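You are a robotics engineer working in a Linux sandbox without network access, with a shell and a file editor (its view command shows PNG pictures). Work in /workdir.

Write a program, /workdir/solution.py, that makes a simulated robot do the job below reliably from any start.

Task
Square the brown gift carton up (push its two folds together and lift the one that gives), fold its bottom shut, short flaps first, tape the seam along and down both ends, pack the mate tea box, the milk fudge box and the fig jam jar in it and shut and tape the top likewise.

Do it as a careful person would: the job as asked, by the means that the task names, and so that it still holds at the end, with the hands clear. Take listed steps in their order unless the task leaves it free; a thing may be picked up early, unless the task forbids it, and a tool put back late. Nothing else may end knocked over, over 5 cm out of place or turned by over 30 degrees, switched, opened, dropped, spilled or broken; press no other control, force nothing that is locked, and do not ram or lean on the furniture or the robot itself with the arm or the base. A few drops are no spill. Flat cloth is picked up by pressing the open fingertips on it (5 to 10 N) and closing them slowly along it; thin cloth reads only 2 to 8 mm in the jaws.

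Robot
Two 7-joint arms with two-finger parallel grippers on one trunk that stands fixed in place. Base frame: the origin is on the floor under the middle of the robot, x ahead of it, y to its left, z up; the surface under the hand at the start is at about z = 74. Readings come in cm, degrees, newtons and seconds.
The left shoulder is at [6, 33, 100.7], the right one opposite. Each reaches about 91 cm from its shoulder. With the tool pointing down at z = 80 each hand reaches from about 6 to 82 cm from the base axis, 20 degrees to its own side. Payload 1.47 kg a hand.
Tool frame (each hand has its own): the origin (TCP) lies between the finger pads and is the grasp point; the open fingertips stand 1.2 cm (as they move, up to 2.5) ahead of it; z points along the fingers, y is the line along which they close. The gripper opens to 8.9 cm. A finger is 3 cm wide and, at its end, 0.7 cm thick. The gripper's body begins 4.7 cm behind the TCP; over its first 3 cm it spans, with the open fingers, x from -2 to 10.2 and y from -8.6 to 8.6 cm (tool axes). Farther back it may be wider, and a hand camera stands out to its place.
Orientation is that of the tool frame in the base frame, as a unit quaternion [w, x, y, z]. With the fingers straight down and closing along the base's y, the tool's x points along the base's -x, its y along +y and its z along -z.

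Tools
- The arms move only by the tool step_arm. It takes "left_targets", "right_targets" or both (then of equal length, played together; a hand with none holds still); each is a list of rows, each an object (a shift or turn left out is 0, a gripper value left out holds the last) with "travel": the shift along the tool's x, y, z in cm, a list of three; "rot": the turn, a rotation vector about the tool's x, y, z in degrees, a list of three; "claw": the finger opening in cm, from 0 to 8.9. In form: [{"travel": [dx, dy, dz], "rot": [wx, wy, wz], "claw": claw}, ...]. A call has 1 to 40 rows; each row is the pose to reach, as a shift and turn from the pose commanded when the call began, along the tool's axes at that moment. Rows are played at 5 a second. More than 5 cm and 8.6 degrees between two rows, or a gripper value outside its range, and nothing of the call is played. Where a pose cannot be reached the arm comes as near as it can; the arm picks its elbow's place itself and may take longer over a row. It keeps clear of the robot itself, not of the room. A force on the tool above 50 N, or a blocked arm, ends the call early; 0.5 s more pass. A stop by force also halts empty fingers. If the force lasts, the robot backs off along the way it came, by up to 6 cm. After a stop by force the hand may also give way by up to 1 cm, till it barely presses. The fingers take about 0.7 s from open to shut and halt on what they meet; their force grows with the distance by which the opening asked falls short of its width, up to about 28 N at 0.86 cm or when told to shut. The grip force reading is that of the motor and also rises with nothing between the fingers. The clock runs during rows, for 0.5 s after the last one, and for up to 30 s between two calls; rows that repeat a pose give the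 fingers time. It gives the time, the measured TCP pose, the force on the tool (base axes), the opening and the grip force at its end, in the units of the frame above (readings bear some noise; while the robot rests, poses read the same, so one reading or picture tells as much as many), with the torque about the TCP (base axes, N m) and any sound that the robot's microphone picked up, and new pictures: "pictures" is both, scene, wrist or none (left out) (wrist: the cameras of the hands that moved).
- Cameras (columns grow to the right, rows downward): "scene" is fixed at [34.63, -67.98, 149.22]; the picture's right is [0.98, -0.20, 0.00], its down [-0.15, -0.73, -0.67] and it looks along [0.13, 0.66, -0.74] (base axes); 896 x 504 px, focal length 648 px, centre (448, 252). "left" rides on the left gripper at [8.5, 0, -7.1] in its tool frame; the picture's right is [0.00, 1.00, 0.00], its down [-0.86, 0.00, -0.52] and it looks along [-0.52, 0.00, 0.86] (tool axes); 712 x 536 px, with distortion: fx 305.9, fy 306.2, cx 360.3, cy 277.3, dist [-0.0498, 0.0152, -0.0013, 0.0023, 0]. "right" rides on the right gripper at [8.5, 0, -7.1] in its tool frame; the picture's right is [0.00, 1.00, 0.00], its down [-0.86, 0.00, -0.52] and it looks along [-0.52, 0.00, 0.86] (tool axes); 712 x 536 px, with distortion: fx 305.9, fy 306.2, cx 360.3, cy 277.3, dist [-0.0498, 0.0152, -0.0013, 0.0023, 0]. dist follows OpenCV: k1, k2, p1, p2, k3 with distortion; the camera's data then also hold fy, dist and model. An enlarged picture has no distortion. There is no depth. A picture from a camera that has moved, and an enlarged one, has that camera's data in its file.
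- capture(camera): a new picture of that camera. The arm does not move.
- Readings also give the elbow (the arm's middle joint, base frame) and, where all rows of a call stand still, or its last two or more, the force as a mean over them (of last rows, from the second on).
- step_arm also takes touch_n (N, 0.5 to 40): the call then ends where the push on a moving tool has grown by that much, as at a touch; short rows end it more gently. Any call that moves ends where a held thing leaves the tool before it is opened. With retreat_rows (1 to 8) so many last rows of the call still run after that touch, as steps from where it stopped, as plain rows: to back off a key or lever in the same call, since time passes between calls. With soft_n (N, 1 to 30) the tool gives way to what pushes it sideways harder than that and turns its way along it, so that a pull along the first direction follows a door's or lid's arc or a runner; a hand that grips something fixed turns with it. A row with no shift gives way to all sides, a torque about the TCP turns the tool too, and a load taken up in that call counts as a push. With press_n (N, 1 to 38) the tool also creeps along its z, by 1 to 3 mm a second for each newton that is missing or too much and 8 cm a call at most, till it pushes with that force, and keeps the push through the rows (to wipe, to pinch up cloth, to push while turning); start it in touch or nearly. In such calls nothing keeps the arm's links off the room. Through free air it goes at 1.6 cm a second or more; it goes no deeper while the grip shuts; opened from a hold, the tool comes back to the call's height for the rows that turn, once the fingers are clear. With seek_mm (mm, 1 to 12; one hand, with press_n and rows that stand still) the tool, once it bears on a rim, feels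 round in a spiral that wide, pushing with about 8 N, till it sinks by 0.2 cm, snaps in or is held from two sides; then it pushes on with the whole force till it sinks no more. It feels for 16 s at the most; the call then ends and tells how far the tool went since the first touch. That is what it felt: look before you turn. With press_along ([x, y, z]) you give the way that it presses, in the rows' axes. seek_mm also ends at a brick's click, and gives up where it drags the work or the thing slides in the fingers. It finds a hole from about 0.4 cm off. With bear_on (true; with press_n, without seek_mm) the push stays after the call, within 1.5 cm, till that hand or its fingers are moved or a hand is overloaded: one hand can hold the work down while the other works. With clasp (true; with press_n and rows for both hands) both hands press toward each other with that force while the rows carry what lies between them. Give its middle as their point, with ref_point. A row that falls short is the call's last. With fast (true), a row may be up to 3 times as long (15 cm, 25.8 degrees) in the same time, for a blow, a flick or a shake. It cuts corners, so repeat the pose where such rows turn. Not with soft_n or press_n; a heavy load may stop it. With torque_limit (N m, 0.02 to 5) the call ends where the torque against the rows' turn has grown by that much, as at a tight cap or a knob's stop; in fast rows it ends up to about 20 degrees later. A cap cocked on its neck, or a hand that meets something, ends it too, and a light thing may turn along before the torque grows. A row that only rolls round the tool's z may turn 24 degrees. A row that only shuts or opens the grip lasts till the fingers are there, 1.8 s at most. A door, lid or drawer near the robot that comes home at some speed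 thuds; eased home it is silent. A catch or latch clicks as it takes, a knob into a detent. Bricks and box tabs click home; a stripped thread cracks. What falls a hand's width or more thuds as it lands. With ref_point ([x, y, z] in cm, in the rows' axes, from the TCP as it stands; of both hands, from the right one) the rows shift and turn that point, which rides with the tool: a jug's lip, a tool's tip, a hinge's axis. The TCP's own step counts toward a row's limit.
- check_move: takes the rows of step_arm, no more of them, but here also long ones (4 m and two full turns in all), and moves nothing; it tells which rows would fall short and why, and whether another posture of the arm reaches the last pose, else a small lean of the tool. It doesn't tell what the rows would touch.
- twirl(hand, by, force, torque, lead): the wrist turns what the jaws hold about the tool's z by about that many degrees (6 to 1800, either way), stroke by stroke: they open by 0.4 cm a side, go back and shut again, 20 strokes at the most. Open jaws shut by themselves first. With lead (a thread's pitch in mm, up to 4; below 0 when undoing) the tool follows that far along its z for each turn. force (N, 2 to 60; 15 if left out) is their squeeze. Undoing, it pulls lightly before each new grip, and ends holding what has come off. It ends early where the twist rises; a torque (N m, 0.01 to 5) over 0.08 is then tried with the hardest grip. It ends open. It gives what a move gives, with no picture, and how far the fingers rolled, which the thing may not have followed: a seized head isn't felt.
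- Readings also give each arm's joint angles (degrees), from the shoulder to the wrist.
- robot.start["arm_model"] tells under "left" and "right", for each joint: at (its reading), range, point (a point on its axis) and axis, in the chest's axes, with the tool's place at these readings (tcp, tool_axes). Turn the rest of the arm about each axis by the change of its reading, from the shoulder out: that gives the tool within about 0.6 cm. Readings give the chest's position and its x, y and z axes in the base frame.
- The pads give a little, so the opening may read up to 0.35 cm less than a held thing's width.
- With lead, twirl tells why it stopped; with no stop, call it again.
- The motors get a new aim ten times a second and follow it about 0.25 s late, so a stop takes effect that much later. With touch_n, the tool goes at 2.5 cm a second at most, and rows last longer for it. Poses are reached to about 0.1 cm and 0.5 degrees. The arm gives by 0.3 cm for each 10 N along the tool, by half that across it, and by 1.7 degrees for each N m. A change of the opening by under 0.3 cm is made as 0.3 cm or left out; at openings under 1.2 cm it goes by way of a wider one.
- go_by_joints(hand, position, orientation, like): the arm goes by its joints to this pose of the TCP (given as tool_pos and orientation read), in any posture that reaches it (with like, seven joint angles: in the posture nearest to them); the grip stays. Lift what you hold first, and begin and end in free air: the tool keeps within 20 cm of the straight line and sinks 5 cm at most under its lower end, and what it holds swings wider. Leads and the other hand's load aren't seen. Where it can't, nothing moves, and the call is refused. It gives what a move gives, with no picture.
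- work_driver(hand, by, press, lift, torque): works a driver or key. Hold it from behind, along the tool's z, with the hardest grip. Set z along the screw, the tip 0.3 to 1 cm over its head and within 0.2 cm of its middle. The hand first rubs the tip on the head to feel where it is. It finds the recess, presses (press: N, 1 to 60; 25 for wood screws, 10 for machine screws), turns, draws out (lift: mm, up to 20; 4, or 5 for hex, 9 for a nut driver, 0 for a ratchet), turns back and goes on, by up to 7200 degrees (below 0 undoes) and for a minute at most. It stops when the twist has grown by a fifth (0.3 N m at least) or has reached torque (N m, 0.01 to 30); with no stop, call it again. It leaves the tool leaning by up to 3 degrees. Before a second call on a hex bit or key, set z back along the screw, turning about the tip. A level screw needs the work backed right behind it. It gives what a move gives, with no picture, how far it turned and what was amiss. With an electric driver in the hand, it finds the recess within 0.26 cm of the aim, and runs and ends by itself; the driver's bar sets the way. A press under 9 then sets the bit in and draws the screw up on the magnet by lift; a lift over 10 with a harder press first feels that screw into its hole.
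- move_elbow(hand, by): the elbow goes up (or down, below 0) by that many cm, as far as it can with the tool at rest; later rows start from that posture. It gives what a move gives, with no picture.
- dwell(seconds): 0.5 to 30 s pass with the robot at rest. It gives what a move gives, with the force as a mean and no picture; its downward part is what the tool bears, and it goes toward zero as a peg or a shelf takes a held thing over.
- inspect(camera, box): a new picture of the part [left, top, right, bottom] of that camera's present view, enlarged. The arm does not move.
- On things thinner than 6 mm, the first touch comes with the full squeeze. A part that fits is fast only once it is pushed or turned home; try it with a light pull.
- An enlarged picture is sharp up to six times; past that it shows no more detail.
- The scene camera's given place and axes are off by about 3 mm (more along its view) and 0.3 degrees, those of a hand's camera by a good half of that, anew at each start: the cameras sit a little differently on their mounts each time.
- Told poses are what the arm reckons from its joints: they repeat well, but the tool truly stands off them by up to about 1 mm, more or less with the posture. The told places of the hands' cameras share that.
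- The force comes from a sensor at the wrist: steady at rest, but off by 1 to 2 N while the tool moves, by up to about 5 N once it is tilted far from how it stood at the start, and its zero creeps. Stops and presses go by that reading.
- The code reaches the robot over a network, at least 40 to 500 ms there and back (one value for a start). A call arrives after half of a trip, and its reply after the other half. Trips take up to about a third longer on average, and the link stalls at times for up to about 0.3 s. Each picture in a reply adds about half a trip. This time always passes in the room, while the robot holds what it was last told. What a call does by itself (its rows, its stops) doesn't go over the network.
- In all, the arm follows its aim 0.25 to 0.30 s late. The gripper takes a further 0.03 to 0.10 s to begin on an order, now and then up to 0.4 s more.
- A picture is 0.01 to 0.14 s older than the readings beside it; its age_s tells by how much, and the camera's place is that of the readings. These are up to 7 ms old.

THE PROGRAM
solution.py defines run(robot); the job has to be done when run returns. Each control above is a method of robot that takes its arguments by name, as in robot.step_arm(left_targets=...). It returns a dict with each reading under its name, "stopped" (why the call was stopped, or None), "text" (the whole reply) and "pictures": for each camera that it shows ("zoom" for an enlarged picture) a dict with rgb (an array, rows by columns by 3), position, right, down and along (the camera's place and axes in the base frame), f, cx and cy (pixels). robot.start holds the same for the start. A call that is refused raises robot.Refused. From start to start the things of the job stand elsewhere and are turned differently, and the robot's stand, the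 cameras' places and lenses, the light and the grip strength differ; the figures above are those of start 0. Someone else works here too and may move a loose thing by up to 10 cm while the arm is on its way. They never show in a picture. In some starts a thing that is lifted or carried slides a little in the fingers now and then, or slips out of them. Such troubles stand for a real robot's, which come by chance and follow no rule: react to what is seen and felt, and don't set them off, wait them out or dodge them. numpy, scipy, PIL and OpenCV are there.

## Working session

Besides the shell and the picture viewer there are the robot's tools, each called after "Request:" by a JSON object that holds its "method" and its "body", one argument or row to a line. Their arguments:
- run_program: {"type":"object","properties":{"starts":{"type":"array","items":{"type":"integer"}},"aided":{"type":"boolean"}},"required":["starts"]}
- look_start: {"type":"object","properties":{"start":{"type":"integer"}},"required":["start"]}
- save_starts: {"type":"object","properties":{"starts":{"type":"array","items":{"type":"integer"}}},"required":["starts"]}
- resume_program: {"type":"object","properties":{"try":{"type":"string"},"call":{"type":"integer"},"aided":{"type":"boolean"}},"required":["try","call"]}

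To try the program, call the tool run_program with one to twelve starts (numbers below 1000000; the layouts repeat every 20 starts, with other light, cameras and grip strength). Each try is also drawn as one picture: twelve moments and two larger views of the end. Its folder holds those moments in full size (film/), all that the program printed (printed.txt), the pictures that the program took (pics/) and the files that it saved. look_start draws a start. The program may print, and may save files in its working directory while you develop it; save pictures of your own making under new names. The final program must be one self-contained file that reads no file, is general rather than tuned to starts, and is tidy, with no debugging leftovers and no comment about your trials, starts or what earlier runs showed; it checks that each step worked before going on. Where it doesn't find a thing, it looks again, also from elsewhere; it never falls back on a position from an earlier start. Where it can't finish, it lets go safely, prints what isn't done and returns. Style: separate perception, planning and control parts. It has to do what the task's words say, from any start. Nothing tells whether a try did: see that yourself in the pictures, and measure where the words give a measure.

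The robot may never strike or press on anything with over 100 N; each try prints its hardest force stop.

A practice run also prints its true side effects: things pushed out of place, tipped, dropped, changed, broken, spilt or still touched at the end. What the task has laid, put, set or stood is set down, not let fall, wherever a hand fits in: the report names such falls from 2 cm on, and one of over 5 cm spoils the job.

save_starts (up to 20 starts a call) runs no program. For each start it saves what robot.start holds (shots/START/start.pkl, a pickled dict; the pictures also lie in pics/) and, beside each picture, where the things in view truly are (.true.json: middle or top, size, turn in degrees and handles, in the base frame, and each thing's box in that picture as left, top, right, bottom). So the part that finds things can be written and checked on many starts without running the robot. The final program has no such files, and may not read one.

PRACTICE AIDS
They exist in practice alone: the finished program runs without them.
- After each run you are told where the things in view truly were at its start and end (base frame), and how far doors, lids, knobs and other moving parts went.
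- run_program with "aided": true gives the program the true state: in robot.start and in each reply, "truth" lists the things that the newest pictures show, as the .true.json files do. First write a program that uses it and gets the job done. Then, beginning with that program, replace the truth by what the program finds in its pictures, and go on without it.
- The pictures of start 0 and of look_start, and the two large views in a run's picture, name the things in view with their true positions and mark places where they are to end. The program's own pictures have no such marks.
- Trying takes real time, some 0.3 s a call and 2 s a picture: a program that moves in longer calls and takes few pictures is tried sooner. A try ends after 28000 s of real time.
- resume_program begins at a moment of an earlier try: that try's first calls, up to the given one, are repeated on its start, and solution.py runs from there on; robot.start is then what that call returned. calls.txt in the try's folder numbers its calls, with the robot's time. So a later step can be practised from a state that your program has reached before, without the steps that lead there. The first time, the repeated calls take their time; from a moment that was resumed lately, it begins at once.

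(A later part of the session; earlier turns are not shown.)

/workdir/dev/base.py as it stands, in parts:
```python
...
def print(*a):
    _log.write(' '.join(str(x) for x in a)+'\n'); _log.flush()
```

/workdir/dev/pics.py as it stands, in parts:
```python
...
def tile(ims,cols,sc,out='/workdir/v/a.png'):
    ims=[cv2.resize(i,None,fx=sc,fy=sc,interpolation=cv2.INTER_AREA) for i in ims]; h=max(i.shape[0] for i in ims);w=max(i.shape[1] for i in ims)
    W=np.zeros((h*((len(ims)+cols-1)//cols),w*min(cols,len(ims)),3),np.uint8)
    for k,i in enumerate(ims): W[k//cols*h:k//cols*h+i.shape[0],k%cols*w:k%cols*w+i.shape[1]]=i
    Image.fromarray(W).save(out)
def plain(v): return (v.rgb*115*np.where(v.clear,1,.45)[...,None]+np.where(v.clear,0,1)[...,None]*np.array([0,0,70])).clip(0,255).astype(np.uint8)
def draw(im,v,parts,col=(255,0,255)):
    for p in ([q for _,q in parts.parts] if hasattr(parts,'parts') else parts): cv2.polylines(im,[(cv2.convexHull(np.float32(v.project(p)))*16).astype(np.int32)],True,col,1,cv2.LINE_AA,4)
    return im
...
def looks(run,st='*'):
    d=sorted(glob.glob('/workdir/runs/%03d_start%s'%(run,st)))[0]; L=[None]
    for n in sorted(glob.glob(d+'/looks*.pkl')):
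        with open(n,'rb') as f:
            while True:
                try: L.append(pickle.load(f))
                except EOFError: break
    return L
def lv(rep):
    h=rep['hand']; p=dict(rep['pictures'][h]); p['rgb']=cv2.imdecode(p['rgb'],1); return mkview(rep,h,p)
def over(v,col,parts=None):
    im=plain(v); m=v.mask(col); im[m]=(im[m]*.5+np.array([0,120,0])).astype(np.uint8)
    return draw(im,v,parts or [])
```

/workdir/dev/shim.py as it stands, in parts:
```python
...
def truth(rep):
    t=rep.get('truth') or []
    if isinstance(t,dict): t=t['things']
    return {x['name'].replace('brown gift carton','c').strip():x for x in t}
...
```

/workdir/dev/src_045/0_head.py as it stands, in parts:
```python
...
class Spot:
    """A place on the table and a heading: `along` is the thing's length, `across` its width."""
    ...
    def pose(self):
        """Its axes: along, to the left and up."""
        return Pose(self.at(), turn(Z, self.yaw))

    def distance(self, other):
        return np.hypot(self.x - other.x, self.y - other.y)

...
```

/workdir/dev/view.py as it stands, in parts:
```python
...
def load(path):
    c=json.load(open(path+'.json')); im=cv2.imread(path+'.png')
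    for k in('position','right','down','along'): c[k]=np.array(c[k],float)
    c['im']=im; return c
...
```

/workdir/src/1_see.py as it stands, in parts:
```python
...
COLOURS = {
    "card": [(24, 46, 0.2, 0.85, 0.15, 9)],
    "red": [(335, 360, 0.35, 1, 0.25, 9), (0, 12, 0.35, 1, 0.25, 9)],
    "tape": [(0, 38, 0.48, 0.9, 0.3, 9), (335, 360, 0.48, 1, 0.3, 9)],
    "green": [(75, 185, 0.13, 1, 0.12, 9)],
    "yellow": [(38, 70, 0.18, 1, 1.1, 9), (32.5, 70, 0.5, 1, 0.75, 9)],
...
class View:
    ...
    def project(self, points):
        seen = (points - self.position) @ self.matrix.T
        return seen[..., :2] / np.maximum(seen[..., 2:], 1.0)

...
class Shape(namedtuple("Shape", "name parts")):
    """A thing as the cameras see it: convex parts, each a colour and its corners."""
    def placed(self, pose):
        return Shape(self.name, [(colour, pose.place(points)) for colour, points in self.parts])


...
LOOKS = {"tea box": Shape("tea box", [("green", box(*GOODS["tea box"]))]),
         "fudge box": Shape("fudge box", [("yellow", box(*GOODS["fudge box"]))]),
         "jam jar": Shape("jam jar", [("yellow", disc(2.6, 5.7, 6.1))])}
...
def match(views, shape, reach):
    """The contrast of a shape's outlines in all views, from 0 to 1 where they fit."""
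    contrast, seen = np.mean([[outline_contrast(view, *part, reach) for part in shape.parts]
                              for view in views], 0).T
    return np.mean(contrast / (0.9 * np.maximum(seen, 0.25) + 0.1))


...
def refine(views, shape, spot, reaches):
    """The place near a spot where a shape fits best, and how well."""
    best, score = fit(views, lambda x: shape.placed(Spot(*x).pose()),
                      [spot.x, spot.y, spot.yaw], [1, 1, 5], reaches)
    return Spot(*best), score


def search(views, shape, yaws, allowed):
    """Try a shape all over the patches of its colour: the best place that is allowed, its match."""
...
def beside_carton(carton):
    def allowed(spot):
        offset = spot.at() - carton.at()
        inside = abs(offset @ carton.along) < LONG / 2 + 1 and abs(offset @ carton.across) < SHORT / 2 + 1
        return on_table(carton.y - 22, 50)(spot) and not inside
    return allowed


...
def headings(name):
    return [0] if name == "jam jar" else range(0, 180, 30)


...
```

```bash
cd /workdir && sed -n 351,700p src/4_job.py
```

```text
        rig.move(right=[roller(wall - 4, 4), roller(wall - 4, -5.2), roller(wall - 2.6, -5.2)])
        face, zero = find(roller(wall + 0.5, -5.2), spot.along)
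        rig.shift(-2 * spot.along, "right")
        rig.settle("right")
        press = 1.2
        for up in (-5.2, -5.2, -3.0, -0.6):
            pushed = run(roller(face + press, up), -spot.along, 0.35)
            press += np.clip((6.5 - pushed) / 8, -0.3, 0.3)
        edge, sink = face + 1.35, 0.7
        run([roller(edge - 0.9 * cos(a), level * sin(a)) for a in (20, 45, 70, 90)]
            + [roller(edge + 0.7, level - 0.1)], Z, 0.3)
        for along in np.r_[edge + 1.2, np.arange(edge + 1.4, 5, 2.0)]:
            pushed = run(roller(along, level - sink, np.interp(along, [edge + 2, 2], [lean, 0])), Z, 0.5)
            sink += np.clip((8 - pushed) / 22, -0.25, 0.25)
        trace("   pushes", PUSH, rig.gap("right"), rig.force("left")); PUSH.clear()  #D
        rig.shift(3 * Z, "right", step=1)
        rig.settle("right")

    # ---- packing ----------------------------------------------------------------------
    def reach_good(self, grasp, ferry, stow):
        self.rig.swing("left", [ferry[0].opened(OPEN), grasp] + ferry + stow)

    def pack(self, name, grasp, ferry, stow, spare):
        """Take a good, carry it over the carton and stow it; or else lay it back."""
        rig, (_, width, thickness) = self.rig, GOODS[name]
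        rig.move(left=ferry[0].opened(width + spare), hold=1)
        if rig.move(left=grasp, step=1, touch=5):
            raise Trouble("the fingers came down on the " + name)
        rig.grip("left", width - 0.6)
        if not self.gripping("left", width) and thickness < width:  # it may lie on its side
            width = thickness
            rig.grip("left", width - 0.6)
        way = [grasp.moved(2 * Z)]
        try:
            for leg in (ferry[:1], ferry[1:]):
                self.expect_held("left", width, name)
                rig.move(left=leg, step=3, twist=7, hold=1)
                way += leg
            state(rig, "ferried")  #D
            self.expect_held("left", width, name)
            self.stow(stow, width)
        except Trouble:
            if self.gripping("left", width):
                with suppress(Trouble):
                    rig.move(left=way[::-1], step=2.5, twist=6, hold=1)
                self.put_down("left", width, width + spare)
            raise

    def stow(self, path, width):
        """Feel the way into the carton with the held good, set it down, and come out the same way."""
        rig, passed = self.rig, path[:1]
        try:
            for pose in path[1:]:
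                if rig.move(left=pose, step=1.5, twist=5, touch=7):
                    trace("   bump", len(passed), (rig.aim["left"].p - pose.p).round(1), rig.force("left"))  #D
                    raise Trouble("the way into the carton is blocked")
                passed.append(pose)
            rig.move(left=path[-1].moved(-3 * Z), step=0.15, touch=3)
            trace("   put %.2f" % (rig.aim["left"].p[2] - path[-1].p[2] + 2.6))  #D
            rig.shift(0.1 * Z, "left")
            rig.grip("left", width + 0.9)
            rig.settle("left")
            passed = [pose.moved(Z * max(0, path[-1].p[2] + 3.8 - pose.p[2])) for pose in passed]
        finally:
            rig.move(left=passed[::-1], step=2, twist=6)


# ======================================================================================
# The job: its steps, each with a look before and a check after
# ======================================================================================
class Job:
    def __init__(self, robot):
        self.rig = Rig(robot)
        self.hands = Hands(self.rig)
        self.surveyed = False
        self.seen = []

    @property
    def site(self):
        return self.hands.site

    def steps(self):
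        def seal(end, top):
            return [(f"shut the {end} and tape one half", self.shut_and_tape, top),
                    ("see the tape gun back in its place", self.tidy_gun),
                    (f"turn it round and tape the {end}'s other half", self.tape_other_half, top),
                    ("see the tape gun back in its place", self.tidy_gun)]

        return ([("square the carton up", self.square_up), ("stand it bottom up", self.stand_up)]
                + seal("bottom", BOTTOM_UP)
                + [("lay it on its side", self.lay_down), ("set it upright", self.set_upright)]
                + [("pack the " + name, self.pack, name) for name in GOODS]
                + seal("top", TOP_UP))

    def run(self):
        steps = self.steps()
        steps = steps[FIRST:LAST]  #D
        while steps and self.attempt(*steps[0]):
            steps.pop(0)
        try:
            self.hands.let_seam_go(BOTTOM_UP)
            self.watch()
        except (Trouble, self.rig.robot.Refused) as trouble:
            print("The hands could not be parked:", trouble)
        print("Not done: " + "; ".join(step[0] for step in steps) if steps else "The job is done.")

    def attempt(self, title, step, *arguments):
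        """Run a step till it ends without trouble, five times at most."""
        for count in range(5):
            trace("==", title, "t%.0f call %d" % (self.rig.reply["time"], CALLS[0]))  #D
            try:
                step(count, *arguments)
                return True
            except (Trouble, self.rig.robot.Refused) as trouble:
                print(f"Trying to {title}: {trouble}")
                state(self.rig, "TROUBLE %s" % trouble)  #D
                self.hands.withdraw(*HANDS[self.hands.holding_seam:])
        return False

    # ---- looking ----------------------------------------------------------------------
    def watch(self, nearer=0):
        """Park the free hands where they see the carton; tells which they are."""
        free = HANDS[self.hands.holding_seam:]
        self.rig.post(**{hand: watch_pose(self.site, hand, nearer) for hand in free})
        return free

    def find_carton(self, *locators):
        """Look for the carton in several states: the index of the best fit, and what it found."""
        for nearer in (0, 9, -6):
            self.seen = self.rig.views(*self.watch(nearer))
            results = [locate(self.seen) for locate in locators]
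            index = int(np.argmax([score for _, score in results]))
            report("carton", results[index][0], [score for _, score in results])  #D
            if results[index][1] >= GOOD_MATCH:
                self.watch()
                return index, results[index][0]
        raise Trouble("the carton is not seen as it should be")

    def as_tube(self, angle):
        return lambda views: locate_tube(views, self.site, angle)

    def as_open(self, top):
        return lambda views: locate_open(views, self.site, top)

    def as_shape(self, shape):
        def locate(views):
            spot, score = locate_carton(views, shape, self.site)
            return seam_left(spot), score
        return locate

    def find(self, shapes, hand, yaws, allowed, stations):
        """Look for a thing from one station after the other: which of its shapes shows, and where."""
        best = GOOD_MATCH, None, None
        for station in stations:
            self.rig.post(**{hand: station})
            self.seen = self.rig.views(hand)
            for key, shape in shapes.items():
                spot, score = search(self.seen, shape, yaws, allowed)
                if score > 0.5: report(shape.name + " " + key, spot, [score])  #D
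                best = max(best, (score, key, spot), key=lambda one: one[0])
                if score > SURE_MATCH:
                    return key, spot
        if not best[1]:
            raise Trouble(f"the {shape.name} is not found")
        return best[1:]

    def confirm(self, shape, spot, *hands):
        """A last look from close by, as the thing may have been moved meanwhile."""
        again, score = refine(self.rig.views(*hands), shape, spot, (14, 6, 3.5))
        report("close " + shape.name, again, [score])  #D
        if score < GOOD_MATCH - 0.2 or again.distance(spot) > 2:
            raise Trouble(f"the {shape.name} is no longer where it was")
        return again

    def off_site(self, spot):
        return spot.distance(self.site) > 2.5 or abs(spot.yaw - self.site.yaw) > 6

    def find_open(self, top):
        """The carton with its flaps up, brought back to the site if it has left it."""
        _, (spot, flaps) = self.find_carton(self.as_open(top))
        if self.off_site(spot):
            self.hands.carry([side_clasp(spot, top), side_clasp(self.site, top)])
            _, (spot, flaps) = self.find_carton(self.as_open(top))
        return spot, flaps

    # ---- squaring up and turning over ---------------------------------------------------
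    def square_up(self, count):
        states = [self.as_tube(angle) for angle in ((2, 40, 88) if count else (2,))]
        _, (spot, angle) = self.find_carton(*states)
        if not self.surveyed:
            self.hands.site, self.surveyed = choose_site(*free_room(self.seen, spot)), True
            trace("   site", self.site, free_room(self.seen, spot))  #D
        if angle < 78:
            angle = angle if angle > 8 else 2
            self.hands.reach_folds(spot, angle)
            if count < 3:
                self.confirm(tube(angle), spot, *HANDS)
            self.hands.square_up(spot, angle, 22 + 3 * count)
            _, (spot, angle) = self.find_carton(self.as_tube(88), self.as_tube(2))
        if not 78 <= angle < 102:
            raise Trouble("it has not stayed square")

    def stand_up(self, count):
        states = self.as_tube(88), self.as_open(BOTTOM_UP)
        stands, (spot, angle) = self.find_carton(*states)
        if not stands and self.off_site(spot):
            spot = Spot(*spot.at(-15 * cos(angle) / sin(angle))[:2], spot.yaw)
            self.hands.carry([top_clasp(place, 2 * LYING, place.yaw, LONG) for place in (spot, self.site)])
            stands, (spot, angle) = self.find_carton(*states)
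        if not stands:
            self.hands.roll(STAND_UP, Spot(*spot.at(-11 * cos(angle) / sin(angle))[:2], spot.yaw))
            if not self.find_carton(*states)[0]:
                raise Trouble("it does not stand")

    def quarter_roll(self, roll, before, after):
        states = self.as_shape(before), self.as_shape(after)
        rolled, spot = self.find_carton(*states)
        if not rolled:
            self.hands.roll(roll, spot)
            if not self.find_carton(*states)[0]:
                raise Trouble("it has not gone over")

    def lay_down(self, count):
        self.quarter_roll(LAY_DOWN, standing(BOTTOM_UP), ON_ITS_SIDE)

    def set_upright(self, count):
        self.quarter_roll(SET_UPRIGHT, ON_ITS_SIDE, standing(TOP_UP, (0, 0)))

    # ---- sealing an end -----------------------------------------------------------------
    def shut_and_tape(self, count, top):
        if not self.hands.holding_seam:
            spot, flaps = self.find_open(top)
            if max(flaps) < 25:
                self.hands.fold_short_flaps(spot, top)
            self.hands.fold_long_flaps(spot, top, max(flaps) < 25)
        self.tape(top)

    def tape_other_half(self, count, top):
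        if not self.hands.holding_seam:
            self.hands.hold_seam(self.turn_round(top), top)
        self.tape(top)

    def tape(self, top):
        """With the left hand on the seam: tape its right half, unless that is taped."""
        _, spot = self.find_carton(self.as_shape(standing(top)))
        trace("   tape", tape_cover(self.seen, spot, top).round(1))  #D
        if tape_cover(self.seen, spot, top)[:10].min() < 0.5:
            home = self.find_gun()
            self.hands.reach_gun(home, spot, top)
            self.hands.tape_half(self.confirm(gun_shape("flat"), home, "right"), spot, top)
            _, spot = self.find_carton(self.as_shape(standing(top)))
            trace("   tape", tape_cover(self.seen, spot, top).round(1))  #D
            if tape_cover(self.seen, spot, top)[:10].min() < 0.5:
                raise Trouble("the tape has gaps")
        self.hands.let_seam_go(top)

    def tidy_gun(self, count):
        self.find_gun()

    def find_gun(self):
        """The gun lying flat. If it has slipped from the hand, it is first set right and laid home."""
        shapes, hands = {rest: gun_shape(rest) for rest in GUN_RESTS}, self.hands
        stations = [watch_pose(self.site, "right")] + [overhead_pose(*xy) for xy in ((42, -60), (56, -56), (42, -40))]
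        for _ in range(8):
            rest, spot = self.find(shapes, "right", range(0, 360, 10), on_table(-90, -15), stations)
            home = hands.gun_home or spot
            bench = gun_bench(home, self.site)
            goal = bench if rest == "upside down" else home
            if rest not in ("flat", "upside down"):
                hands.topple_gun(spot, rest)
            elif spot.distance(goal) > 3 or abs((spot.yaw - goal.yaw + 180) % 360 - 180) > 15:
                hands.relay_gun(gun_shifts(spot, rest, goal, bench))
            elif rest != "flat":
                hands.relay_gun([gun_righting(spot)])
            else:
                hands.gun_home = None
                return Spot(spot.x, spot.y, (spot.yaw + 180) % 360 - 180)
        raise Trouble("the tape gun does not come to lie flat")

    def turn_round(self, top):
        """Turn the carton till the taped half of its seam lies on the left."""
        for _ in range(6):
            _, spot = self.find_carton(self.as_shape(standing(top)))
            seam = tape_cover(self.seen, spot, top)[3:]
            by = self.site.yaw - spot.yaw + 180 * (seam[:4].mean() > seam[-4:].mean() + 0.4)
            if abs(by) < 90 and not self.off_site(spot):
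                return spot
            self.hands.carry(swivel_stroke(spot, self.site, top, by))
        raise Trouble("it has not come round")

    # ---- packing ------------------------------------------------------------------------
    def look_inside(self):
        """The upright carton as seen from above, and the goods in it."""
        for _ in range(2):
            self.rig.post(left=peek_pose(self.site.x, self.site.y + 2))
            views = self.rig.views("left")
            spot, score = refine(views, standing(TOP_UP, (0, 0)), self.site, (12, 6, 2.5))
            report("carton above", spot, [score])  #D
            if score >= GOOD_MATCH - 0.1 and not self.off_site(spot):
                return spot, locate_inside(views[0], spot)
            self.find_open(TOP_UP)
        raise Trouble("the inside of the carton is not seen")

    def pack(self, count, name):
        spot, inside = self.look_inside()
        stow = stow_path(name, spot)
        if not count or name not in inside:
            self.hands.pack(name, *self.approach_good(count, name, spot), stow, 2.6)
        elif count < 3:  # it has slipped from the hand and fallen in: set it down in its own place
            grasp, ferry = regrasp(name, inside[name], spot)
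            self.hands.reach_good(grasp, ferry, stow)
            self.hands.pack(name, grasp, ferry, stow, 1.4)
        if name not in self.look_inside()[1]:
            raise Trouble("it is not seen in the carton")

    def approach_good(self, count, name, spot):
        """Find a good on the table and bring the left hand over it: its grasp and its way on."""
        chain, beside = self.rig.chains["left"], beside_carton(spot)
        stations = [overhead_pose(54, 14), overhead_pose(38, 22), peek_pose(64, 8), peek_pose(42, 8),
                    peek_pose(self.site.x + 12, self.site.y)]
        _, good = self.find({name: LOOKS[name]}, "left", headings(name), beside, stations)
        obstacles = [(spot, LONG, SHORT, TOP_UP + FLAP)]
        for other in list(GOODS)[list(GOODS).index(name) + 1:]:
            place, score = search(self.seen, LOOKS[other], headings(other), beside)
            if score >= GOOD_MATCH:
                obstacles.append((place, *GOODS[other]))
        plans = plan_pick(chain, self.rig.joints("left"), name, good, spot, obstacles)
        if not plans:
            raise Trouble("it is out of reach")
        offset, turning = plans[count // 2 % len(plans)]

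        def way(good):
            heading = good.yaw + offset
            return good_grasp(name, good, heading), good_ferry(chain, name, good, heading, spot, turning)

        self.hands.reach_good(*way(good), stow_path(name, spot))
        close = self.confirm(LOOKS[name], good, "left")
        return way(Spot(close.x, close.y, good.yaw) if name == "jam jar" else close)


def run(robot):
    robot = rigged(robot)  #D
    Job(robot).run()
```

```bash
cd /workdir && cat dev/ed.py dev/off.py dev/pics.py; echo ------; cat dev/refind.py; echo ------; cat dev/tapestat.py; ls runs | tail -30; ls runs/045_start47
```

```text
import os; os.chdir('/workdir')
def sub(p,a,b,n=1):
    s=open(p).read(); assert s.count(a)==n,(p,a,s.count(a)); open(p,'w').write(s.replace(a,b))
def cut(p,a,b,new):
    s=open(p).read(); i=s.index(a); j=s.index(b,i); open(p,'w').write(s[:i]+new+s[j:])
P='src/2_plan.py'; J='src/4_job.py'; C='src/3_control.py'; S='src/1_see.py'; H='src/0_head.py'
import sys,os,glob
os.chdir('/workdir/v')
src=''.join(open(f).read() for f in sorted(glob.glob('/workdir/src/*.py')))+open('/workdir/dev/shim.py').read()
exec(compile(src,'src','exec'))
CH={h:Chain(MODEL,h) for h in HANDS}
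Q0={h:np.radians(MODEL['arm_model'][h]['at']) for h in HANDS}
def best(h,path,now=None):
    c=CH[h]; r=c.postures([c.aloft(path[0],39)]+path,Q0[h] if now is None else now)
    return (round(r[0][0]),c.note) if r else None
exec(open('/workdir/dev/off.py').read())
import json,pickle
from PIL import Image
def rep_pose(rep,h):
    w,x,y,z=rep[h+'_orientation']; return Pose(np.array(rep[h+'_tool_pos'],float),Rotation.from_quat([x,y,z,w]).as_matrix())
def mkview(rep,h,pic=None):
    o='left' if h=='right' else 'right'
    J=CH[o].forward(np.radians([rep[o+'_joint angles']]))[2][0]
    return View(pic or rep['pictures'][h],finger_pieces(rep_pose(rep,h),rep[h+'_finger_gap']),arm_balls(rep_pose(rep,o),J))
def shot(s):
    d=pickle.load(open('/workdir/shots/%d/start.pkl'%s,'rb')); T={}
    for f in glob.glob('/workdir/shots/%d/**/*.true.json'%s,recursive=True):
        t=json.load(open(f)); T.update(truth({'truth':t}))
    return d,T
def fileview(path,gap=8.9):
    c=json.load(open(path+'.json')); c['rgb']=np.array(Image.open(path+'.png').convert('RGB'))
    C=np.column_stack([[0,1,0],unit([-.856,0,-.517]),unit([-.517,0,.856])]); R=np.column_stack([c['right'],c['down'],c['along']])@C.T
    return View(c,finger_pieces(Pose(c['position']-R@[8.5,0,-7.1],R),gap),[])
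def tile(ims,cols,sc,out='/workdir/v/a.png'):
    ims=[cv2.resize(i,None,fx=sc,fy=sc,interpolation=cv2.INTER_AREA) for i in ims]; h=max(i.shape[0] for i in ims);w=max(i.shape[1] for i in ims)
    W=np.zeros((h*((len(ims)+cols-1)//cols),w*min(cols,len(ims)),3),np.uint8)
    for k,i in enumerate(ims): W[k//cols*h:k//cols*h+i.shape[0],k%cols*w:k%cols*w+i.shape[1]]=i
    Image.fromarray(W).save(out)
def plain(v): return (v.rgb*115*np.where(v.clear,1,.45)[...,None]+np.where(v.clear,0,1)[...,None]*np.array([0,0,70])).clip(0,255).astype(np.uint8)
def draw(im,v,parts,col=(255,0,255)):
    for p in ([q for _,q in parts.parts] if hasattr(parts,'parts') else parts): cv2.polylines(im,[(cv2.convexHull(np.float32(v.project(p)))*16).astype(np.int32)],True,col,1,cv2.LINE_AA,4)
    return im
def err(sp,t,mod=180):
    if sp is None: return 'NONE'
    return '%5.2f %5.2f %5.1f'%(sp.x-t.x,sp.y-t.y,(sp.yaw-t.yaw+mod/2)%mod-mod/2)
NAMES={'tea box':'mate tea box','fudge box':'milk fudge box','jam jar':'fig jam jar'}
def looks(run,st='*'):
    d=sorted(glob.glob('/workdir/runs/%03d_start%s'%(run,st)))[0]; L=[None]
    for n in sorted(glob.glob(d+'/looks*.pkl')):
        with open(n,'rb') as f:
            while True:
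                try: L.append(pickle.load(f))
                except EOFError: break
    return L
def lv(rep):
    h=rep['hand']; p=dict(rep['pictures'][h]); p['rgb']=cv2.imdecode(p['rgb'],1); return mkview(rep,h,p)
def over(v,col,parts=None):
    im=plain(v); m=v.mask(col); im[m]=(im[m]*.5+np.array([0,120,0])).astype(np.uint8)
    return draw(im,v,parts or [])
------
exec(open('/workdir/dev/pics.py').read())
import re,time
n=0;t0=time.time()
for d in sorted(glob.glob('/workdir/runs/04[345]_start*')):
    run,st=int(d.split('/')[-1][:3]),d.split('start')[1]; L=None; seen=set()
    for a in open(d+'/log.txt'):
        m=re.match(r'\s+#(\d+) (tea box|fudge box|jam jar|tape gun) ([-a-z0-9 ]+) \(([-\d.]+) ([-\d.]+) ([-\d.]+)\)\s+\[([\d.]+)',a)
        if not m or float(m[7])<0.6: continue
        key=(m[2],m[3],round(float(m[4])/4),round(float(m[5])/4))
        if key in seen or (m[3]=='flat' and abs(float(m[6])-12)<6): continue
        seen.add(key); L=L or looks(run,st); v=[lv(L[int(m[1])])]; old=Spot(*map(float,m.groups()[3:6]))
        if m[2]=='tape gun': sp,sc=search(v,gun_shape(m[3]),range(0,360,10),on_table(-90,-15))
        else: sp,sc=search(v,LOOKS[m[2]],headings(m[2]),beside_carton(Spot(46,-19,90)))
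        n+=1
        if sp is None or sp.distance(old)>0.6 or abs(sc-float(m[7]))>0.04: print(run,st,m[1],m[2],m[3],old,m[7],'->',sp,round(sc,2))
print(n,time.time()-t0)
------
exec(open('/workdir/dev/pics.py').read())
import re
def cells(views,spot,top):
    def col(cell, across):
        points = np.array([centre + a * spot.across for centre in cell for a in across])
        rgb = np.vstack([sample(view.rgb, view.project(points))[sample(view.field("card", 0.7), view.project(points))[:, 1] > 0.9] for view in views]) + 1e-3
        return np.median(np.log(rgb),0) if len(rgb) >= len(across) else np.full(3,np.nan)
    wall = [[spot.at(-LONG / 2 - 0.2, 0, top - down + d) for d in (-0.4, 0, 0.4)] for down in (4.6, 3, 1.2)]
    seam = [[spot.at(along + d, 0, top + 0.2) for d in (-0.5, 0, 0.5)] for along in range(-11, 12, 2)]
    strip, beside = (-1.6, -1.2, -0.8, 0.8, 1.2, 1.6), (-5, -4.5, -4, 4, 4.5, 5)
    return np.array([col(c,strip)-col(c,beside) for c in wall+seam])
out=[]
for d in sorted(glob.glob('/workdir/runs/04[35]_start*')):
    run,st=int(d.split('/')[-1][:3]),d.split('start')[1]; L=looks(run,st); lines=open(d+'/log.txt').read().split('\n'); step=''; taped=False
    for a,b in zip(lines,lines[1:]):
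        if a.startswith('=='):
            s=re.sub(r' t\d+ call.*','',a)
            if s!=step: taped=False
            step=s
        if 'pushes' in a: taped=True
        if b.startswith('   tape ['):
            m=re.match(r'\s+#(\d+) carton \(([-\d.]+) ([-\d.]+) ([-\d.]+)',a); top=TOP_UP if 'top' in step else BOTTOM_UP
            out.append((run,int(st),int(m[1]),'other' in step,taped,cells([lv(L[int(m[1])])],Spot(*map(float,m.groups()[1:])),top)))
pickle.dump(out,open('/workdir/dev/tape.pkl','wb'))
041_start8
042_start6
043_start20
043_start21
043_start24
043_start29
043_start32
043_start33
043_start34
043_start35
043_start36
043_start37
043_start38
043_start39
044_start1
044_start10
044_start37
044_start7
045_start40
045_start41
045_start42
045_start43
045_start44
045_start45
045_start46
045_start47
045_start48
045_start49
045_start50
045_start51
calls.txt
film
film.png
log.txt
looks00.pkl
looks01.pkl
looks02.pkl
pics
printed.txt
solution.py
```

```bash
cd /workdir && grep -h "close jam\|close tea\|close fudge" runs/04[1-5]*/log.txt | awk '{print $3,$4,$8}' | sort | awk '{k=$1; a[k]=a[k]" "$3} END{for(k in a) print k, a[k]}'; grep -n "fudge\|jam" runs/045_start47/log.txt | head -30
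```

```text
fudge  [0.71] [0.71] [0.72] [0.79] [0.81] [0.83] [0.84] [0.85] [0.85] [0.85] [0.86] [0.87] [0.87] [0.87] [0.87] [0.87] [0.87] [0.87] [0.87] [0.87] [0.88] [0.88] [0.88] [0.88] [0.88] [0.88] [0.88] [0.88] [0.88] [0.88] [0.88] [0.88] [0.89] [0.89] [0.89] [0.89] [0.89] [0.89] [0.89]
jam  [0.42] [0.51] [0.52] [0.52] [0.56] [0.58] [0.58] [0.59] [0.61] [0.63] [0.66] [0.6] [0.6] [0.6] [0.73] [0.73] [0.74] [0.74] [0.77] [0.84] [0.85] [0.85] [0.86] [0.86] [0.87] [0.87] [0.87] [0.87] [0.87] [0.89] [0.89] [0.89] [0.89] [0.89] [0.89] [0.89] [0.89] [0.89] [0.8] [0.9] [0.9] [0.9] [0.9]
tea  [0.73] [0.74] [0.74] [0.75] [0.75] [0.75] [0.75] [0.75] [0.75] [0.75] [0.75] [0.76] [0.76] [0.77] [0.78] [0.78] [0.78] [0.78] [0.81] [0.81] [0.81] [0.81] [0.81] [0.82] [0.82] [0.83] [0.83] [0.8] [0.8] [0.8] [0.8] [0.8] [0.8]
80:   #51 inside fudge box None  [0] err 
81:   #51 inside jam jar None  [0] err 
87:   #54 inside fudge box None  [0] err 
88:   #54 inside jam jar (49.97 -8.92 -4.5)  [0.43] err 
89:== pack the fudge box t847 call 495
92:   #55 inside fudge box None  [0] err 
93:   #55 inside jam jar (50.03 -8.80 -2.9)  [0.35] err 
94:   #56 fudge box fudge box (66.58 8.09 0.2)  [0.73] err 
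95:   #57 close fudge box (72.48 8.26 4.8)  [0.86] err 
96:TROUBLE the fudge box is no longer where it was t866 call 510 L F[-0.1  0.4  1. ] g8.88 R F[0.1 0.2 0.3] g8.88 
100:== pack the fudge box t878 call 515
103:   #58 inside fudge box None  [0] err 
104:   #58 inside jam jar None  [0] err 
105:   #59 fudge box fudge box (66.55 8.09 0.6)  [0.73] err 
106:   #60 close fudge box (72.51 8.29 5.0)  [0.85] err 
107:TROUBLE the fudge box is no longer where it was t904 call 535 L F[0.3 0.3 1.7] g8.88 R F[0.  0.3 0.3] g8.88 
111:== pack the fudge box t917 call 540
114:   #61 inside fudge box None  [0] err 
115:   #61 inside jam jar None  [0] err 
116:   #62 fudge box fudge box (66.60 8.11 0.3)  [0.72] err 
117:   #63 close fudge box (72.10 8.19 5.4)  [0.72] err 
118:TROUBLE the fudge box is no longer where it was t942 call 560 L F[0.2 0.7 1.1] g8.88 R F[0.1 0.4 0.3] g8.88 
119:== pack the fudge box t953 call 562
122:   #64 inside fudge box None  [0] err 
123:   #64 inside jam jar None  [0] err 
124:   #65 fudge box fudge box (66.58 8.10 0.2)  [0.72] err 
125:   #66 close fudge box (72.10 8.17 4.8)  [0.71] err 
126:TROUBLE the fudge box is no longer where it was t980 call 582 L F[0.8 0.5 0.9] g8.88 R F[ 0.1  0.4 -0.1] g8.88 
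127:== pack the fudge box t990 call 584
130:   #67 inside fudge box None  [0] err 
```

```bash
cd /workdir && cat > dev/jarstat.py <<'EOF'
exec(open('/workdir/dev/pics.py').read())
import re
out=[]
for d in sorted(glob.glob('/workdir/runs/04[1-5]_start*')):
    run,st=int(d.split('/')[-1][:3]),d.split('start')[1]; L=None
    for a in open(d+'/log.txt'):
        m=re.match(r'\s+#(\d+) (close jam jar|jam jar jam jar|close tea box|tea box tea box|close fudge box|fudge box fudge box) \(([-\d.]+) ([-\d.]+) ([-\d.]+)\)\s+\[([\d.]+)',a)
        if not m: continue
        try: L=L or looks(run,st); rep=L[int(m[1])]
        except Exception as e: continue
        out.append((run,int(st),int(m[1]),m[2],tuple(map(float,m.groups()[2:5])),float(m[6]),rep))
pickle.dump(out,open('/workdir/dev/goods.pkl','wb')); print(len(out))
EOF
python3 dev/jarstat.py; ls -la dev/goods.pkl
cat > dev/t.py <<'EOF'
exec(open('/workdir/dev/pics.py').read())
G=pickle.load(open('/workdir/dev/goods.pkl','rb'))
J=sorted([g for g in G if 'jar' in g[3]],key=lambda g:g[5])
ims=[]
for run,st,n,kind,sp,sc,rep in J[:12]:
    v=lv(rep); sh=LOOKS['jam jar'].placed(Spot(*sp).pose()); c=v.project(sh.parts[0][1]).mean(0).astype(int)
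    r=int(np.ptp(v.project(sh.parts[0][1]),axis=0).max()*0.9)+4
    for im in (plain(v),over(v,'yellow',sh)):
        im=cv2.copyMakeBorder(im,r,r,r,r,0)[c[1]:c[1]+2*r,c[0]:c[0]+2*r]; ims.append(cv2.resize(im,(200,200)))
    print(run,st,n,kind,sc)
tile(ims,8,1)
EOF
python3 dev/t.py
```

```text
242
-rw-r--r-- 1 agent agent 115525300 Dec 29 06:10 dev/goods.pkl
41 7 66 close jam jar 0.42
41 11 71 jam jar jam jar 0.5
41 11 88 jam jar jam jar 0.5
41 11 83 jam jar jam jar 0.51
41 6 80 close jam jar 0.51
41 2 70 close jam jar 0.52
41 6 85 close jam jar 0.52
43 29 61 jam jar jam jar 0.53
43 35 60 jam jar jam jar 0.53
45 43 61 close jam jar 0.56
43 20 62 close jam jar 0.58
45 42 69 close jam jar 0.58
```

View /workdir/v/a.png

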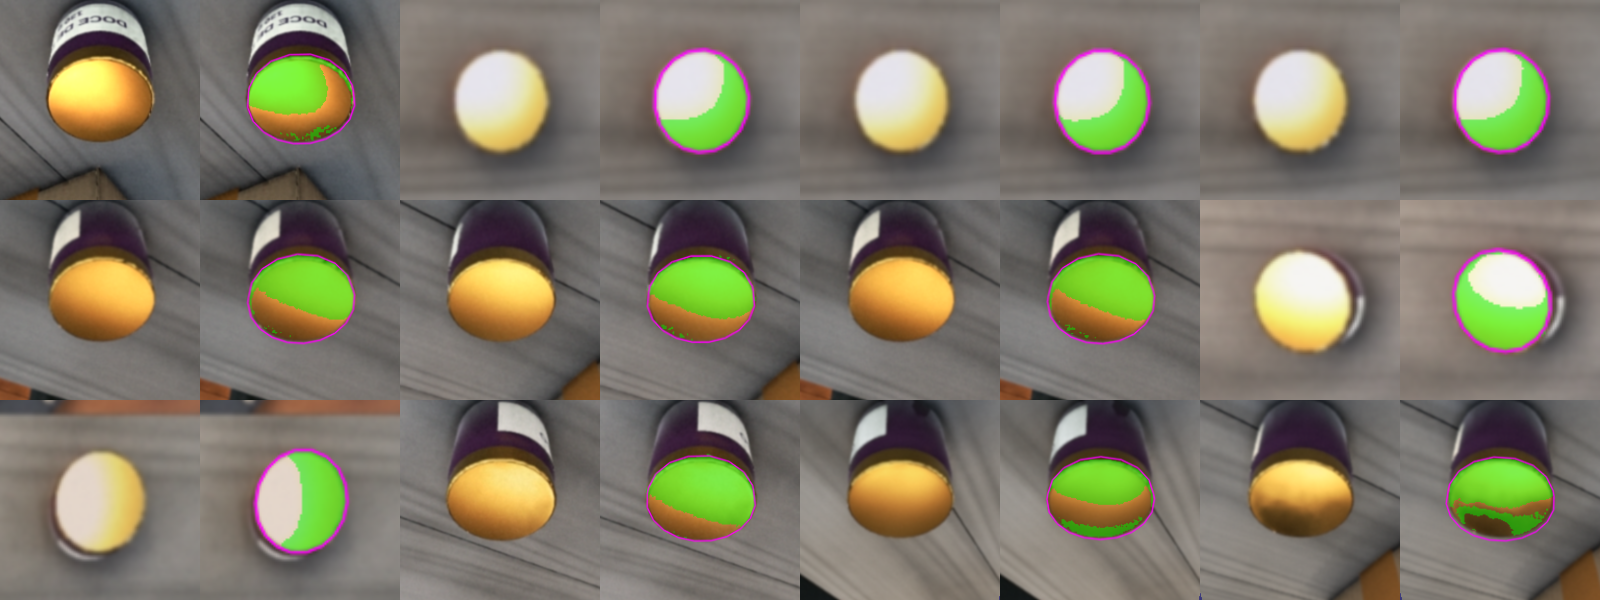

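```bash
cd /workdir && cat > dev/t.py <<'EOF'
exec(open('/workdir/dev/pics.py').read())
G=pickle.load(open('/workdir/dev/goods.pkl','rb'))
COLOURS['gold']=COLOURS['yellow']+[(24,70,0.55,1,0.65,9),(0,360,0,0.2,1.65,9)]
gold=Shape('jam jar',[('gold',LOOKS['jam jar'].parts[0][1])])
res=[]
for run,st,n,kind,sp,sc,rep in G:
    if 'jar' not in kind: continue
    v=[lv(rep)]; old=Spot(*sp); T=truth(rep); t=[x for k,x in T.items() if 'jam jar' in k]
    if 'close' in kind: new,s=refine(v,gold,old,(14,6,3.5))
    else: new,s=search(v,gold,[0],beside_carton(Spot(46,-19,90)))
    e=(old.distance(Spot(*t[0]['centre'][:2],0)),new.distance(Spot(*t[0]['centre'][:2],0))) if t and new else (np.nan,np.nan)
    res.append((('close' in kind),sc,s,new.distance(old) if new else 99,*e))
    if s<0.75 or res[-1][3]>0.4: print(run,st,n,kind,old,sc,'->',new,round(s,2),np.round(e,2))
r=np.array(res)
for c in (0,1):
    q=r[r[:,0]==c]; print(c,len(q),np.percentile(q[:,1],[0,10,50]),np.percentile(q[:,2],[0,10,50]),np.nanmean(q[:,4:],0),np.nanmax(q[:,4:],0))
EOF
time python3 dev/t.py
```

```text
43 21 60 jam jar jam jar (70.07 -3.40 7.0) 0.78 -> (70.01 -3.35 9.5) 0.73 [0.03 0.1 ]
43 34 61 close jam jar (41.70 14.06 33.6) 0.61 -> (41.72 14.07 35.8) 0.73 [0.17 0.15]
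45 42 69 close jam jar (54.32 6.18 15.5) 0.58 -> (54.40 6.20 29.4) 0.73 [nan nan]
45 49 60 jam jar jam jar (25.09 14.24 15.1) 0.58 -> (24.97 14.30 14.6) 0.75 [nan nan]
0 50 [0.5  0.57 0.89] [0.73 0.82 0.89] [0.26 0.25] [0.57 0.6 ]
1 43 [0.42 0.56 0.85] [0.73 0.82 0.86] [0.23 0.23] [1.03 1.04]
real	0m19.112s
user	0m19.189s
sys	0m0.467s
```

```bash
cd /workdir && cat > dev/t.py <<'EOF'
exec(open('/workdir/dev/pics.py').read())
G=pickle.load(open('/workdir/dev/goods.pkl','rb'))
COLOURS['gold']=COLOURS['yellow']+[(24,70,0.55,1,0.65,9),(0,360,0,0.2,1.65,9)]
gold=Shape('jam jar',[('gold',LOOKS['jam jar'].parts[0][1])])
res={}
for run,st,n,kind,sp,sc,rep in G:
    if 'close' in kind: continue
    v=[lv(rep)]; old=Spot(*sp); name=kind[:len(kind)//2]
    al=lambda s: beside_carton(Spot(46,-19,90))(s) and s.distance(old)>(5 if 'jar' in name else 3)
    a,sa=search(v,LOOKS[name],headings(name),al)
    b,sb=search(v,gold,[0],al) if 'jar' in name else (None,0)
    res.setdefault(name,[]).append((sc,sa,sb))
    if max(sa,sb)>0.55: print(run,st,n,name,old,sc,'| other',a,round(sa,2),b,round(sb,2))
for k,r in res.items(): print(k,np.sort(np.array(r)[:,0])[:12],np.array(r).max(0))
EOF
time python3 dev/t.py
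```

```text
41 10 60 fudge box (50.62 14.55 85.2) 0.87 | other (21.46 6.85 34.2) 0.6 None 0
41 10 66 jam jar (25.03 9.06 6.6) 0.82 | other None 0 (65.97 -28.88 -6.4) 0.59
41 11 53 tea box (42.99 26.56 136.3) 0.83 | other (23.13 34.90 121.7) 0.63 None 0
41 11 66 jam jar (38.68 14.12 2.7) 0.89 | other None 0 (61.55 11.10 6.2) 0.66
41 11 71 jam jar (38.46 14.34 -3.8) 0.5 | other None 0 (79.55 11.04 12.2) 0.59
41 11 72 jam jar (38.58 14.27 8.9) 0.89 | other None 0 (61.48 11.09 5.8) 0.65
41 11 78 jam jar (38.50 14.29 5.0) 0.89 | other None 0 (61.47 11.10 -2.9) 0.65
41 11 83 jam jar (38.44 14.49 -3.4) 0.51 | other None 0 (79.77 11.04 10.6) 0.55
41 11 84 jam jar (38.57 14.39 1.6) 0.89 | other None 0 (61.54 11.08 -3.3) 0.65
41 11 88 jam jar (38.48 14.33 9.7) 0.5 | other None 0 (79.60 11.01 13.9) 0.58
41 11 89 jam jar (38.62 14.30 9.5) 0.89 | other None 0 (61.55 11.11 6.9) 0.65
41 2 69 jam jar (54.54 4.27 6.4) 0.9 | other None 0 (65.65 -2.36 -3.0) 0.59
41 3 70 jam jar (46.52 11.67 3.9) 0.89 | other None 0 (65.49 -2.22 -3.2) 0.61
41 3 75 jam jar (46.73 11.64 14.9) 0.89 | other None 0 (65.57 -2.35 -4.0) 0.61
41 3 80 jam jar (46.84 11.61 12.7) 0.89 | other None 0 (65.55 -2.30 -7.9) 0.62
41 5 53 tea box (49.32 15.75 127.8) 0.86 | other (22.59 33.40 125.6) 0.6 None 0
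41 5 65 jam jar (33.42 8.49 -2.2) 0.7 | other None 0 (73.43 -2.02 5.8) 0.7
41 5 70 jam jar (33.53 8.72 13.0) 0.7 | other None 0 (73.33 -2.11 -1.3) 0.65
41 6 57 tea box (60.07 10.99 116.0) 0.76 | other (25.38 35.47 117.3) 0.6 None 0
41 6 69 jam jar (50.61 22.08 11.1) 0.89 | other (24.78 46.79 16.4) 0.36 (78.63 -30.91 0.1) 0.67
41 6 74 jam jar (50.49 22.26 7.0) 0.89 | other (24.79 46.75 16.8) 0.37 (78.76 -31.14 12.8) 0.62
41 6 79 jam jar (50.33 22.31 3.6) 0.89 | other (24.76 46.69 14.7) 0.35 (71.83 1.32 -0.5) 0.63
41 6 84 jam jar (50.36 22.24 -0.5) 0.89 | other (24.81 46.72 6.3) 0.35 (78.60 -30.91 4.8) 0.64
41 6 89 jam jar (50.39 22.13 -0.2) 0.89 | other (24.82 46.76 1.8) 0.35 (78.58 -30.83 13.5) 0.64
41 7 53 tea box (71.32 16.37 3.4) 0.83 | other (24.71 33.44 121.5) 0.62 None 0
41 7 59 fudge box (72.07 7.96 5.4) 0.73 | other (65.69 7.09 10.1) 0.66 None 0
41 7 65 jam jar (60.73 7.21 3.0) 0.9 | other None 0 (73.50 -1.04 -0.8) 0.67
41 8 60 tea box (51.00 11.01 17.8) 0.87 | other (22.91 33.01 123.8) 0.61 None 0
42 6 2 tea box (60.01 11.00 116.0) 0.76 | other (25.39 35.50 117.5) 0.59 None 0
42 6 10 jam jar (50.62 22.03 5.6) 0.89 | other (24.85 46.66 16.2) 0.35 (79.08 -31.40 -5.3) 0.67
43 20 61 jam jar (40.98 29.56 4.8) 0.89 | other None 0 (81.69 -35.86 13.7) 0.62
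43 21 60 jam jar (70.07 -3.40 7.0) 0.78 | other (25.27 47.81 -2.6) 0.41 (80.22 0.38 -5.2) 0.67
43 24 61 jam jar (54.74 21.27 4.9) 0.9 | other None 0 (23.59 -20.63 9.5) 0.64
43 29 61 jam jar (25.25 14.50 0.3) 0.53 | other None 0 (68.06 2.65 -6.2) 0.64
43 29 65 jam jar (25.29 14.52 7.9) 0.65 | other None 0 (68.00 2.69 9.6) 0.63
43 32 56 tea box (51.88 7.64 29.4) 0.78 | other (25.16 33.27 120.5) 0.62 None 0
43 33 75 jam jar (29.29 9.42 6.5) 0.9 | other None 0 (72.52 -29.35 1.2) 0.57
43 34 52 tea box (52.26 26.35 -6.2) 0.85 | other (23.68 36.93 119.3) 0.67 None 0
43 34 60 jam jar (41.58 14.33 13.9) 0.82 | other None 0 (77.74 -27.45 -2.0) 0.65
43 35 52 tea box (55.03 10.66 107.7) 0.86 | other (23.03 35.13 121.6) 0.64 None 0
43 35 60 jam jar (35.10 18.58 10.3) 0.53 | other None 0 (74.42 -21.09 -6.8) 0.57
43 35 61 jam jar (35.05 18.53 -1.7) 0.85 | other None 0 (71.40 2.84 -1.6) 0.73
43 36 62 jam jar (39.03 6.11 6.5) 0.82 | other None 0 (80.85 -39.93 9.8) 0.57
43 38 77 jam jar (27.95 14.58 14.1) 0.63 | other None 0 (73.91 -40.02 -0.9) 0.64
45 40 72 jam jar (40.92 29.55 4.8) 0.89 | other None 0 (81.42 -37.14 5.9) 0.55
45 41 60 jam jar (70.19 -3.45 7.4) 0.8 | other (27.90 49.89 -8.4) 0.17 (80.38 0.48 8.4) 0.69
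45 43 60 jam jar (46.28 11.41 4.7) 0.89 | other None 0 (76.98 -3.84 0.1) 0.65
45 44 61 jam jar (54.90 21.33 8.6) 0.9 | other None 0 (72.84 -2.73 5.4) 0.64
45 45 56 tea box (49.47 15.55 127.7) 0.86 | other (22.92 33.16 124.5) 0.63 None 0
45 45 64 jam jar (33.76 8.41 11.5) 0.9 | other None 0 (73.11 -2.17 17.8) 0.61
45 46 61 tea box (60.50 10.74 116.2) 0.76 | other (25.56 35.43 118.4) 0.58 None 0
45 47 52 tea box (71.68 16.78 3.6) 0.81 | other (25.02 33.63 121.0) 0.62 None 0
45 47 56 fudge box (66.58 8.09 0.2) 0.73 | other (72.46 8.25 5.4) 0.69 None 0
45 47 59 fudge box (66.55 8.09 0.6) 0.73 | other (72.42 8.28 4.9) 0.7 None 0
45 47 62 fudge box (66.60 8.11 0.3) 0.72 | other (72.46 8.26 5.2) 0.69 None 0
45 47 65 fudge box (66.58 8.10 0.2) 0.72 | other (72.42 8.24 5.0) 0.69 None 0
45 47 68 fudge box (66.60 8.09 0.3) 0.72 | other (72.42 8.25 5.2) 0.69 None 0
45 48 52 tea box (51.22 11.26 18.0) 0.87 | other (22.87 33.38 124.2) 0.61 None 0
45 48 60 jam jar (33.16 7.53 -8.4) 0.9 | other (23.26 39.89 11.4) 0.42 (71.14 -27.58 3.7) 0.55
45 49 61 jam jar (25.34 14.05 8.1) 0.79 | other None 0 (67.95 2.17 -5.5) 0.68
45 50 57 fudge box (50.53 14.54 85.3) 0.87 | other (21.26 9.55 159.6) 0.6 None 0
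45 50 61 jam jar (25.22 9.07 -2.6) 0.82 | other None 0 (65.85 -28.54 3.2) 0.6
45 51 52 tea box (43.01 26.62 136.3) 0.84 | other (23.33 34.86 121.3) 0.65 None 0
45 51 60 jam jar (38.56 14.48 10.2) 0.88 | other None 0 (73.39 -21.02 -0.0) 0.61
tea box [0.54 0.56 0.64 0.66 0.73 0.76 0.76 0.76 0.78 0.79 0.8  0.81] [0.87 0.67 0.  ]
fudge box [0.63 0.72 0.72 0.72 0.73 0.73 0.73 0.76 0.77 0.77 0.77 0.78] [0.87 0.7  0.  ]
jam jar [0.5  0.5  0.51 0.53 0.53 0.58 0.63 0.65 0.66 0.7  0.7  0.78] [0.9  0.42 0.73]
real	0m33.329s
user	0m33.447s
sys	0m0.532s
```

```bash
cd /workdir && grep -h "  site" runs/045_start{45,46,47,48,50,51}/log.txt; cat > dev/t.py <<'EOF'
exec(open('/workdir/dev/pics.py').read())
G=pickle.load(open('/workdir/dev/goods.pkl','rb'))
ims=[]
for run,st,n,kind,sp,sc,rep in G:
    if (run,st,n) in ((43,34,52),(45,50,57)):
        v=lv(rep); name=kind[:len(kind)//2]
        ims.append(draw(plain(v),v,LOOKS[name].placed((Spot(23.68,36.93,119.3) if st==34 else Spot(21.26,9.55,159.6)).pose())))
tile(ims,2,1)
EOF
python3 dev/t.py
```

```text
   site (46.00 -21.00 90.0) (29.5, 78.0, -52.0, 6.0)
   site (48.50 -18.25 90.0) (34.5, 80.5, -48.0, 7.5)
   site (48.00 -15.00 90.0) (34.0, 77.0, -52.0, 25.0)
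   site (46.00 -21.00 90.0) (29.5, 74.5, -51.5, 5.5)
   site (40.00 -17.25 90.0) (19.5, 57.5, -47.0, 8.5)
   site (46.00 -17.25 90.0) (29.5, 72.5, -47.0, 8.5)
```

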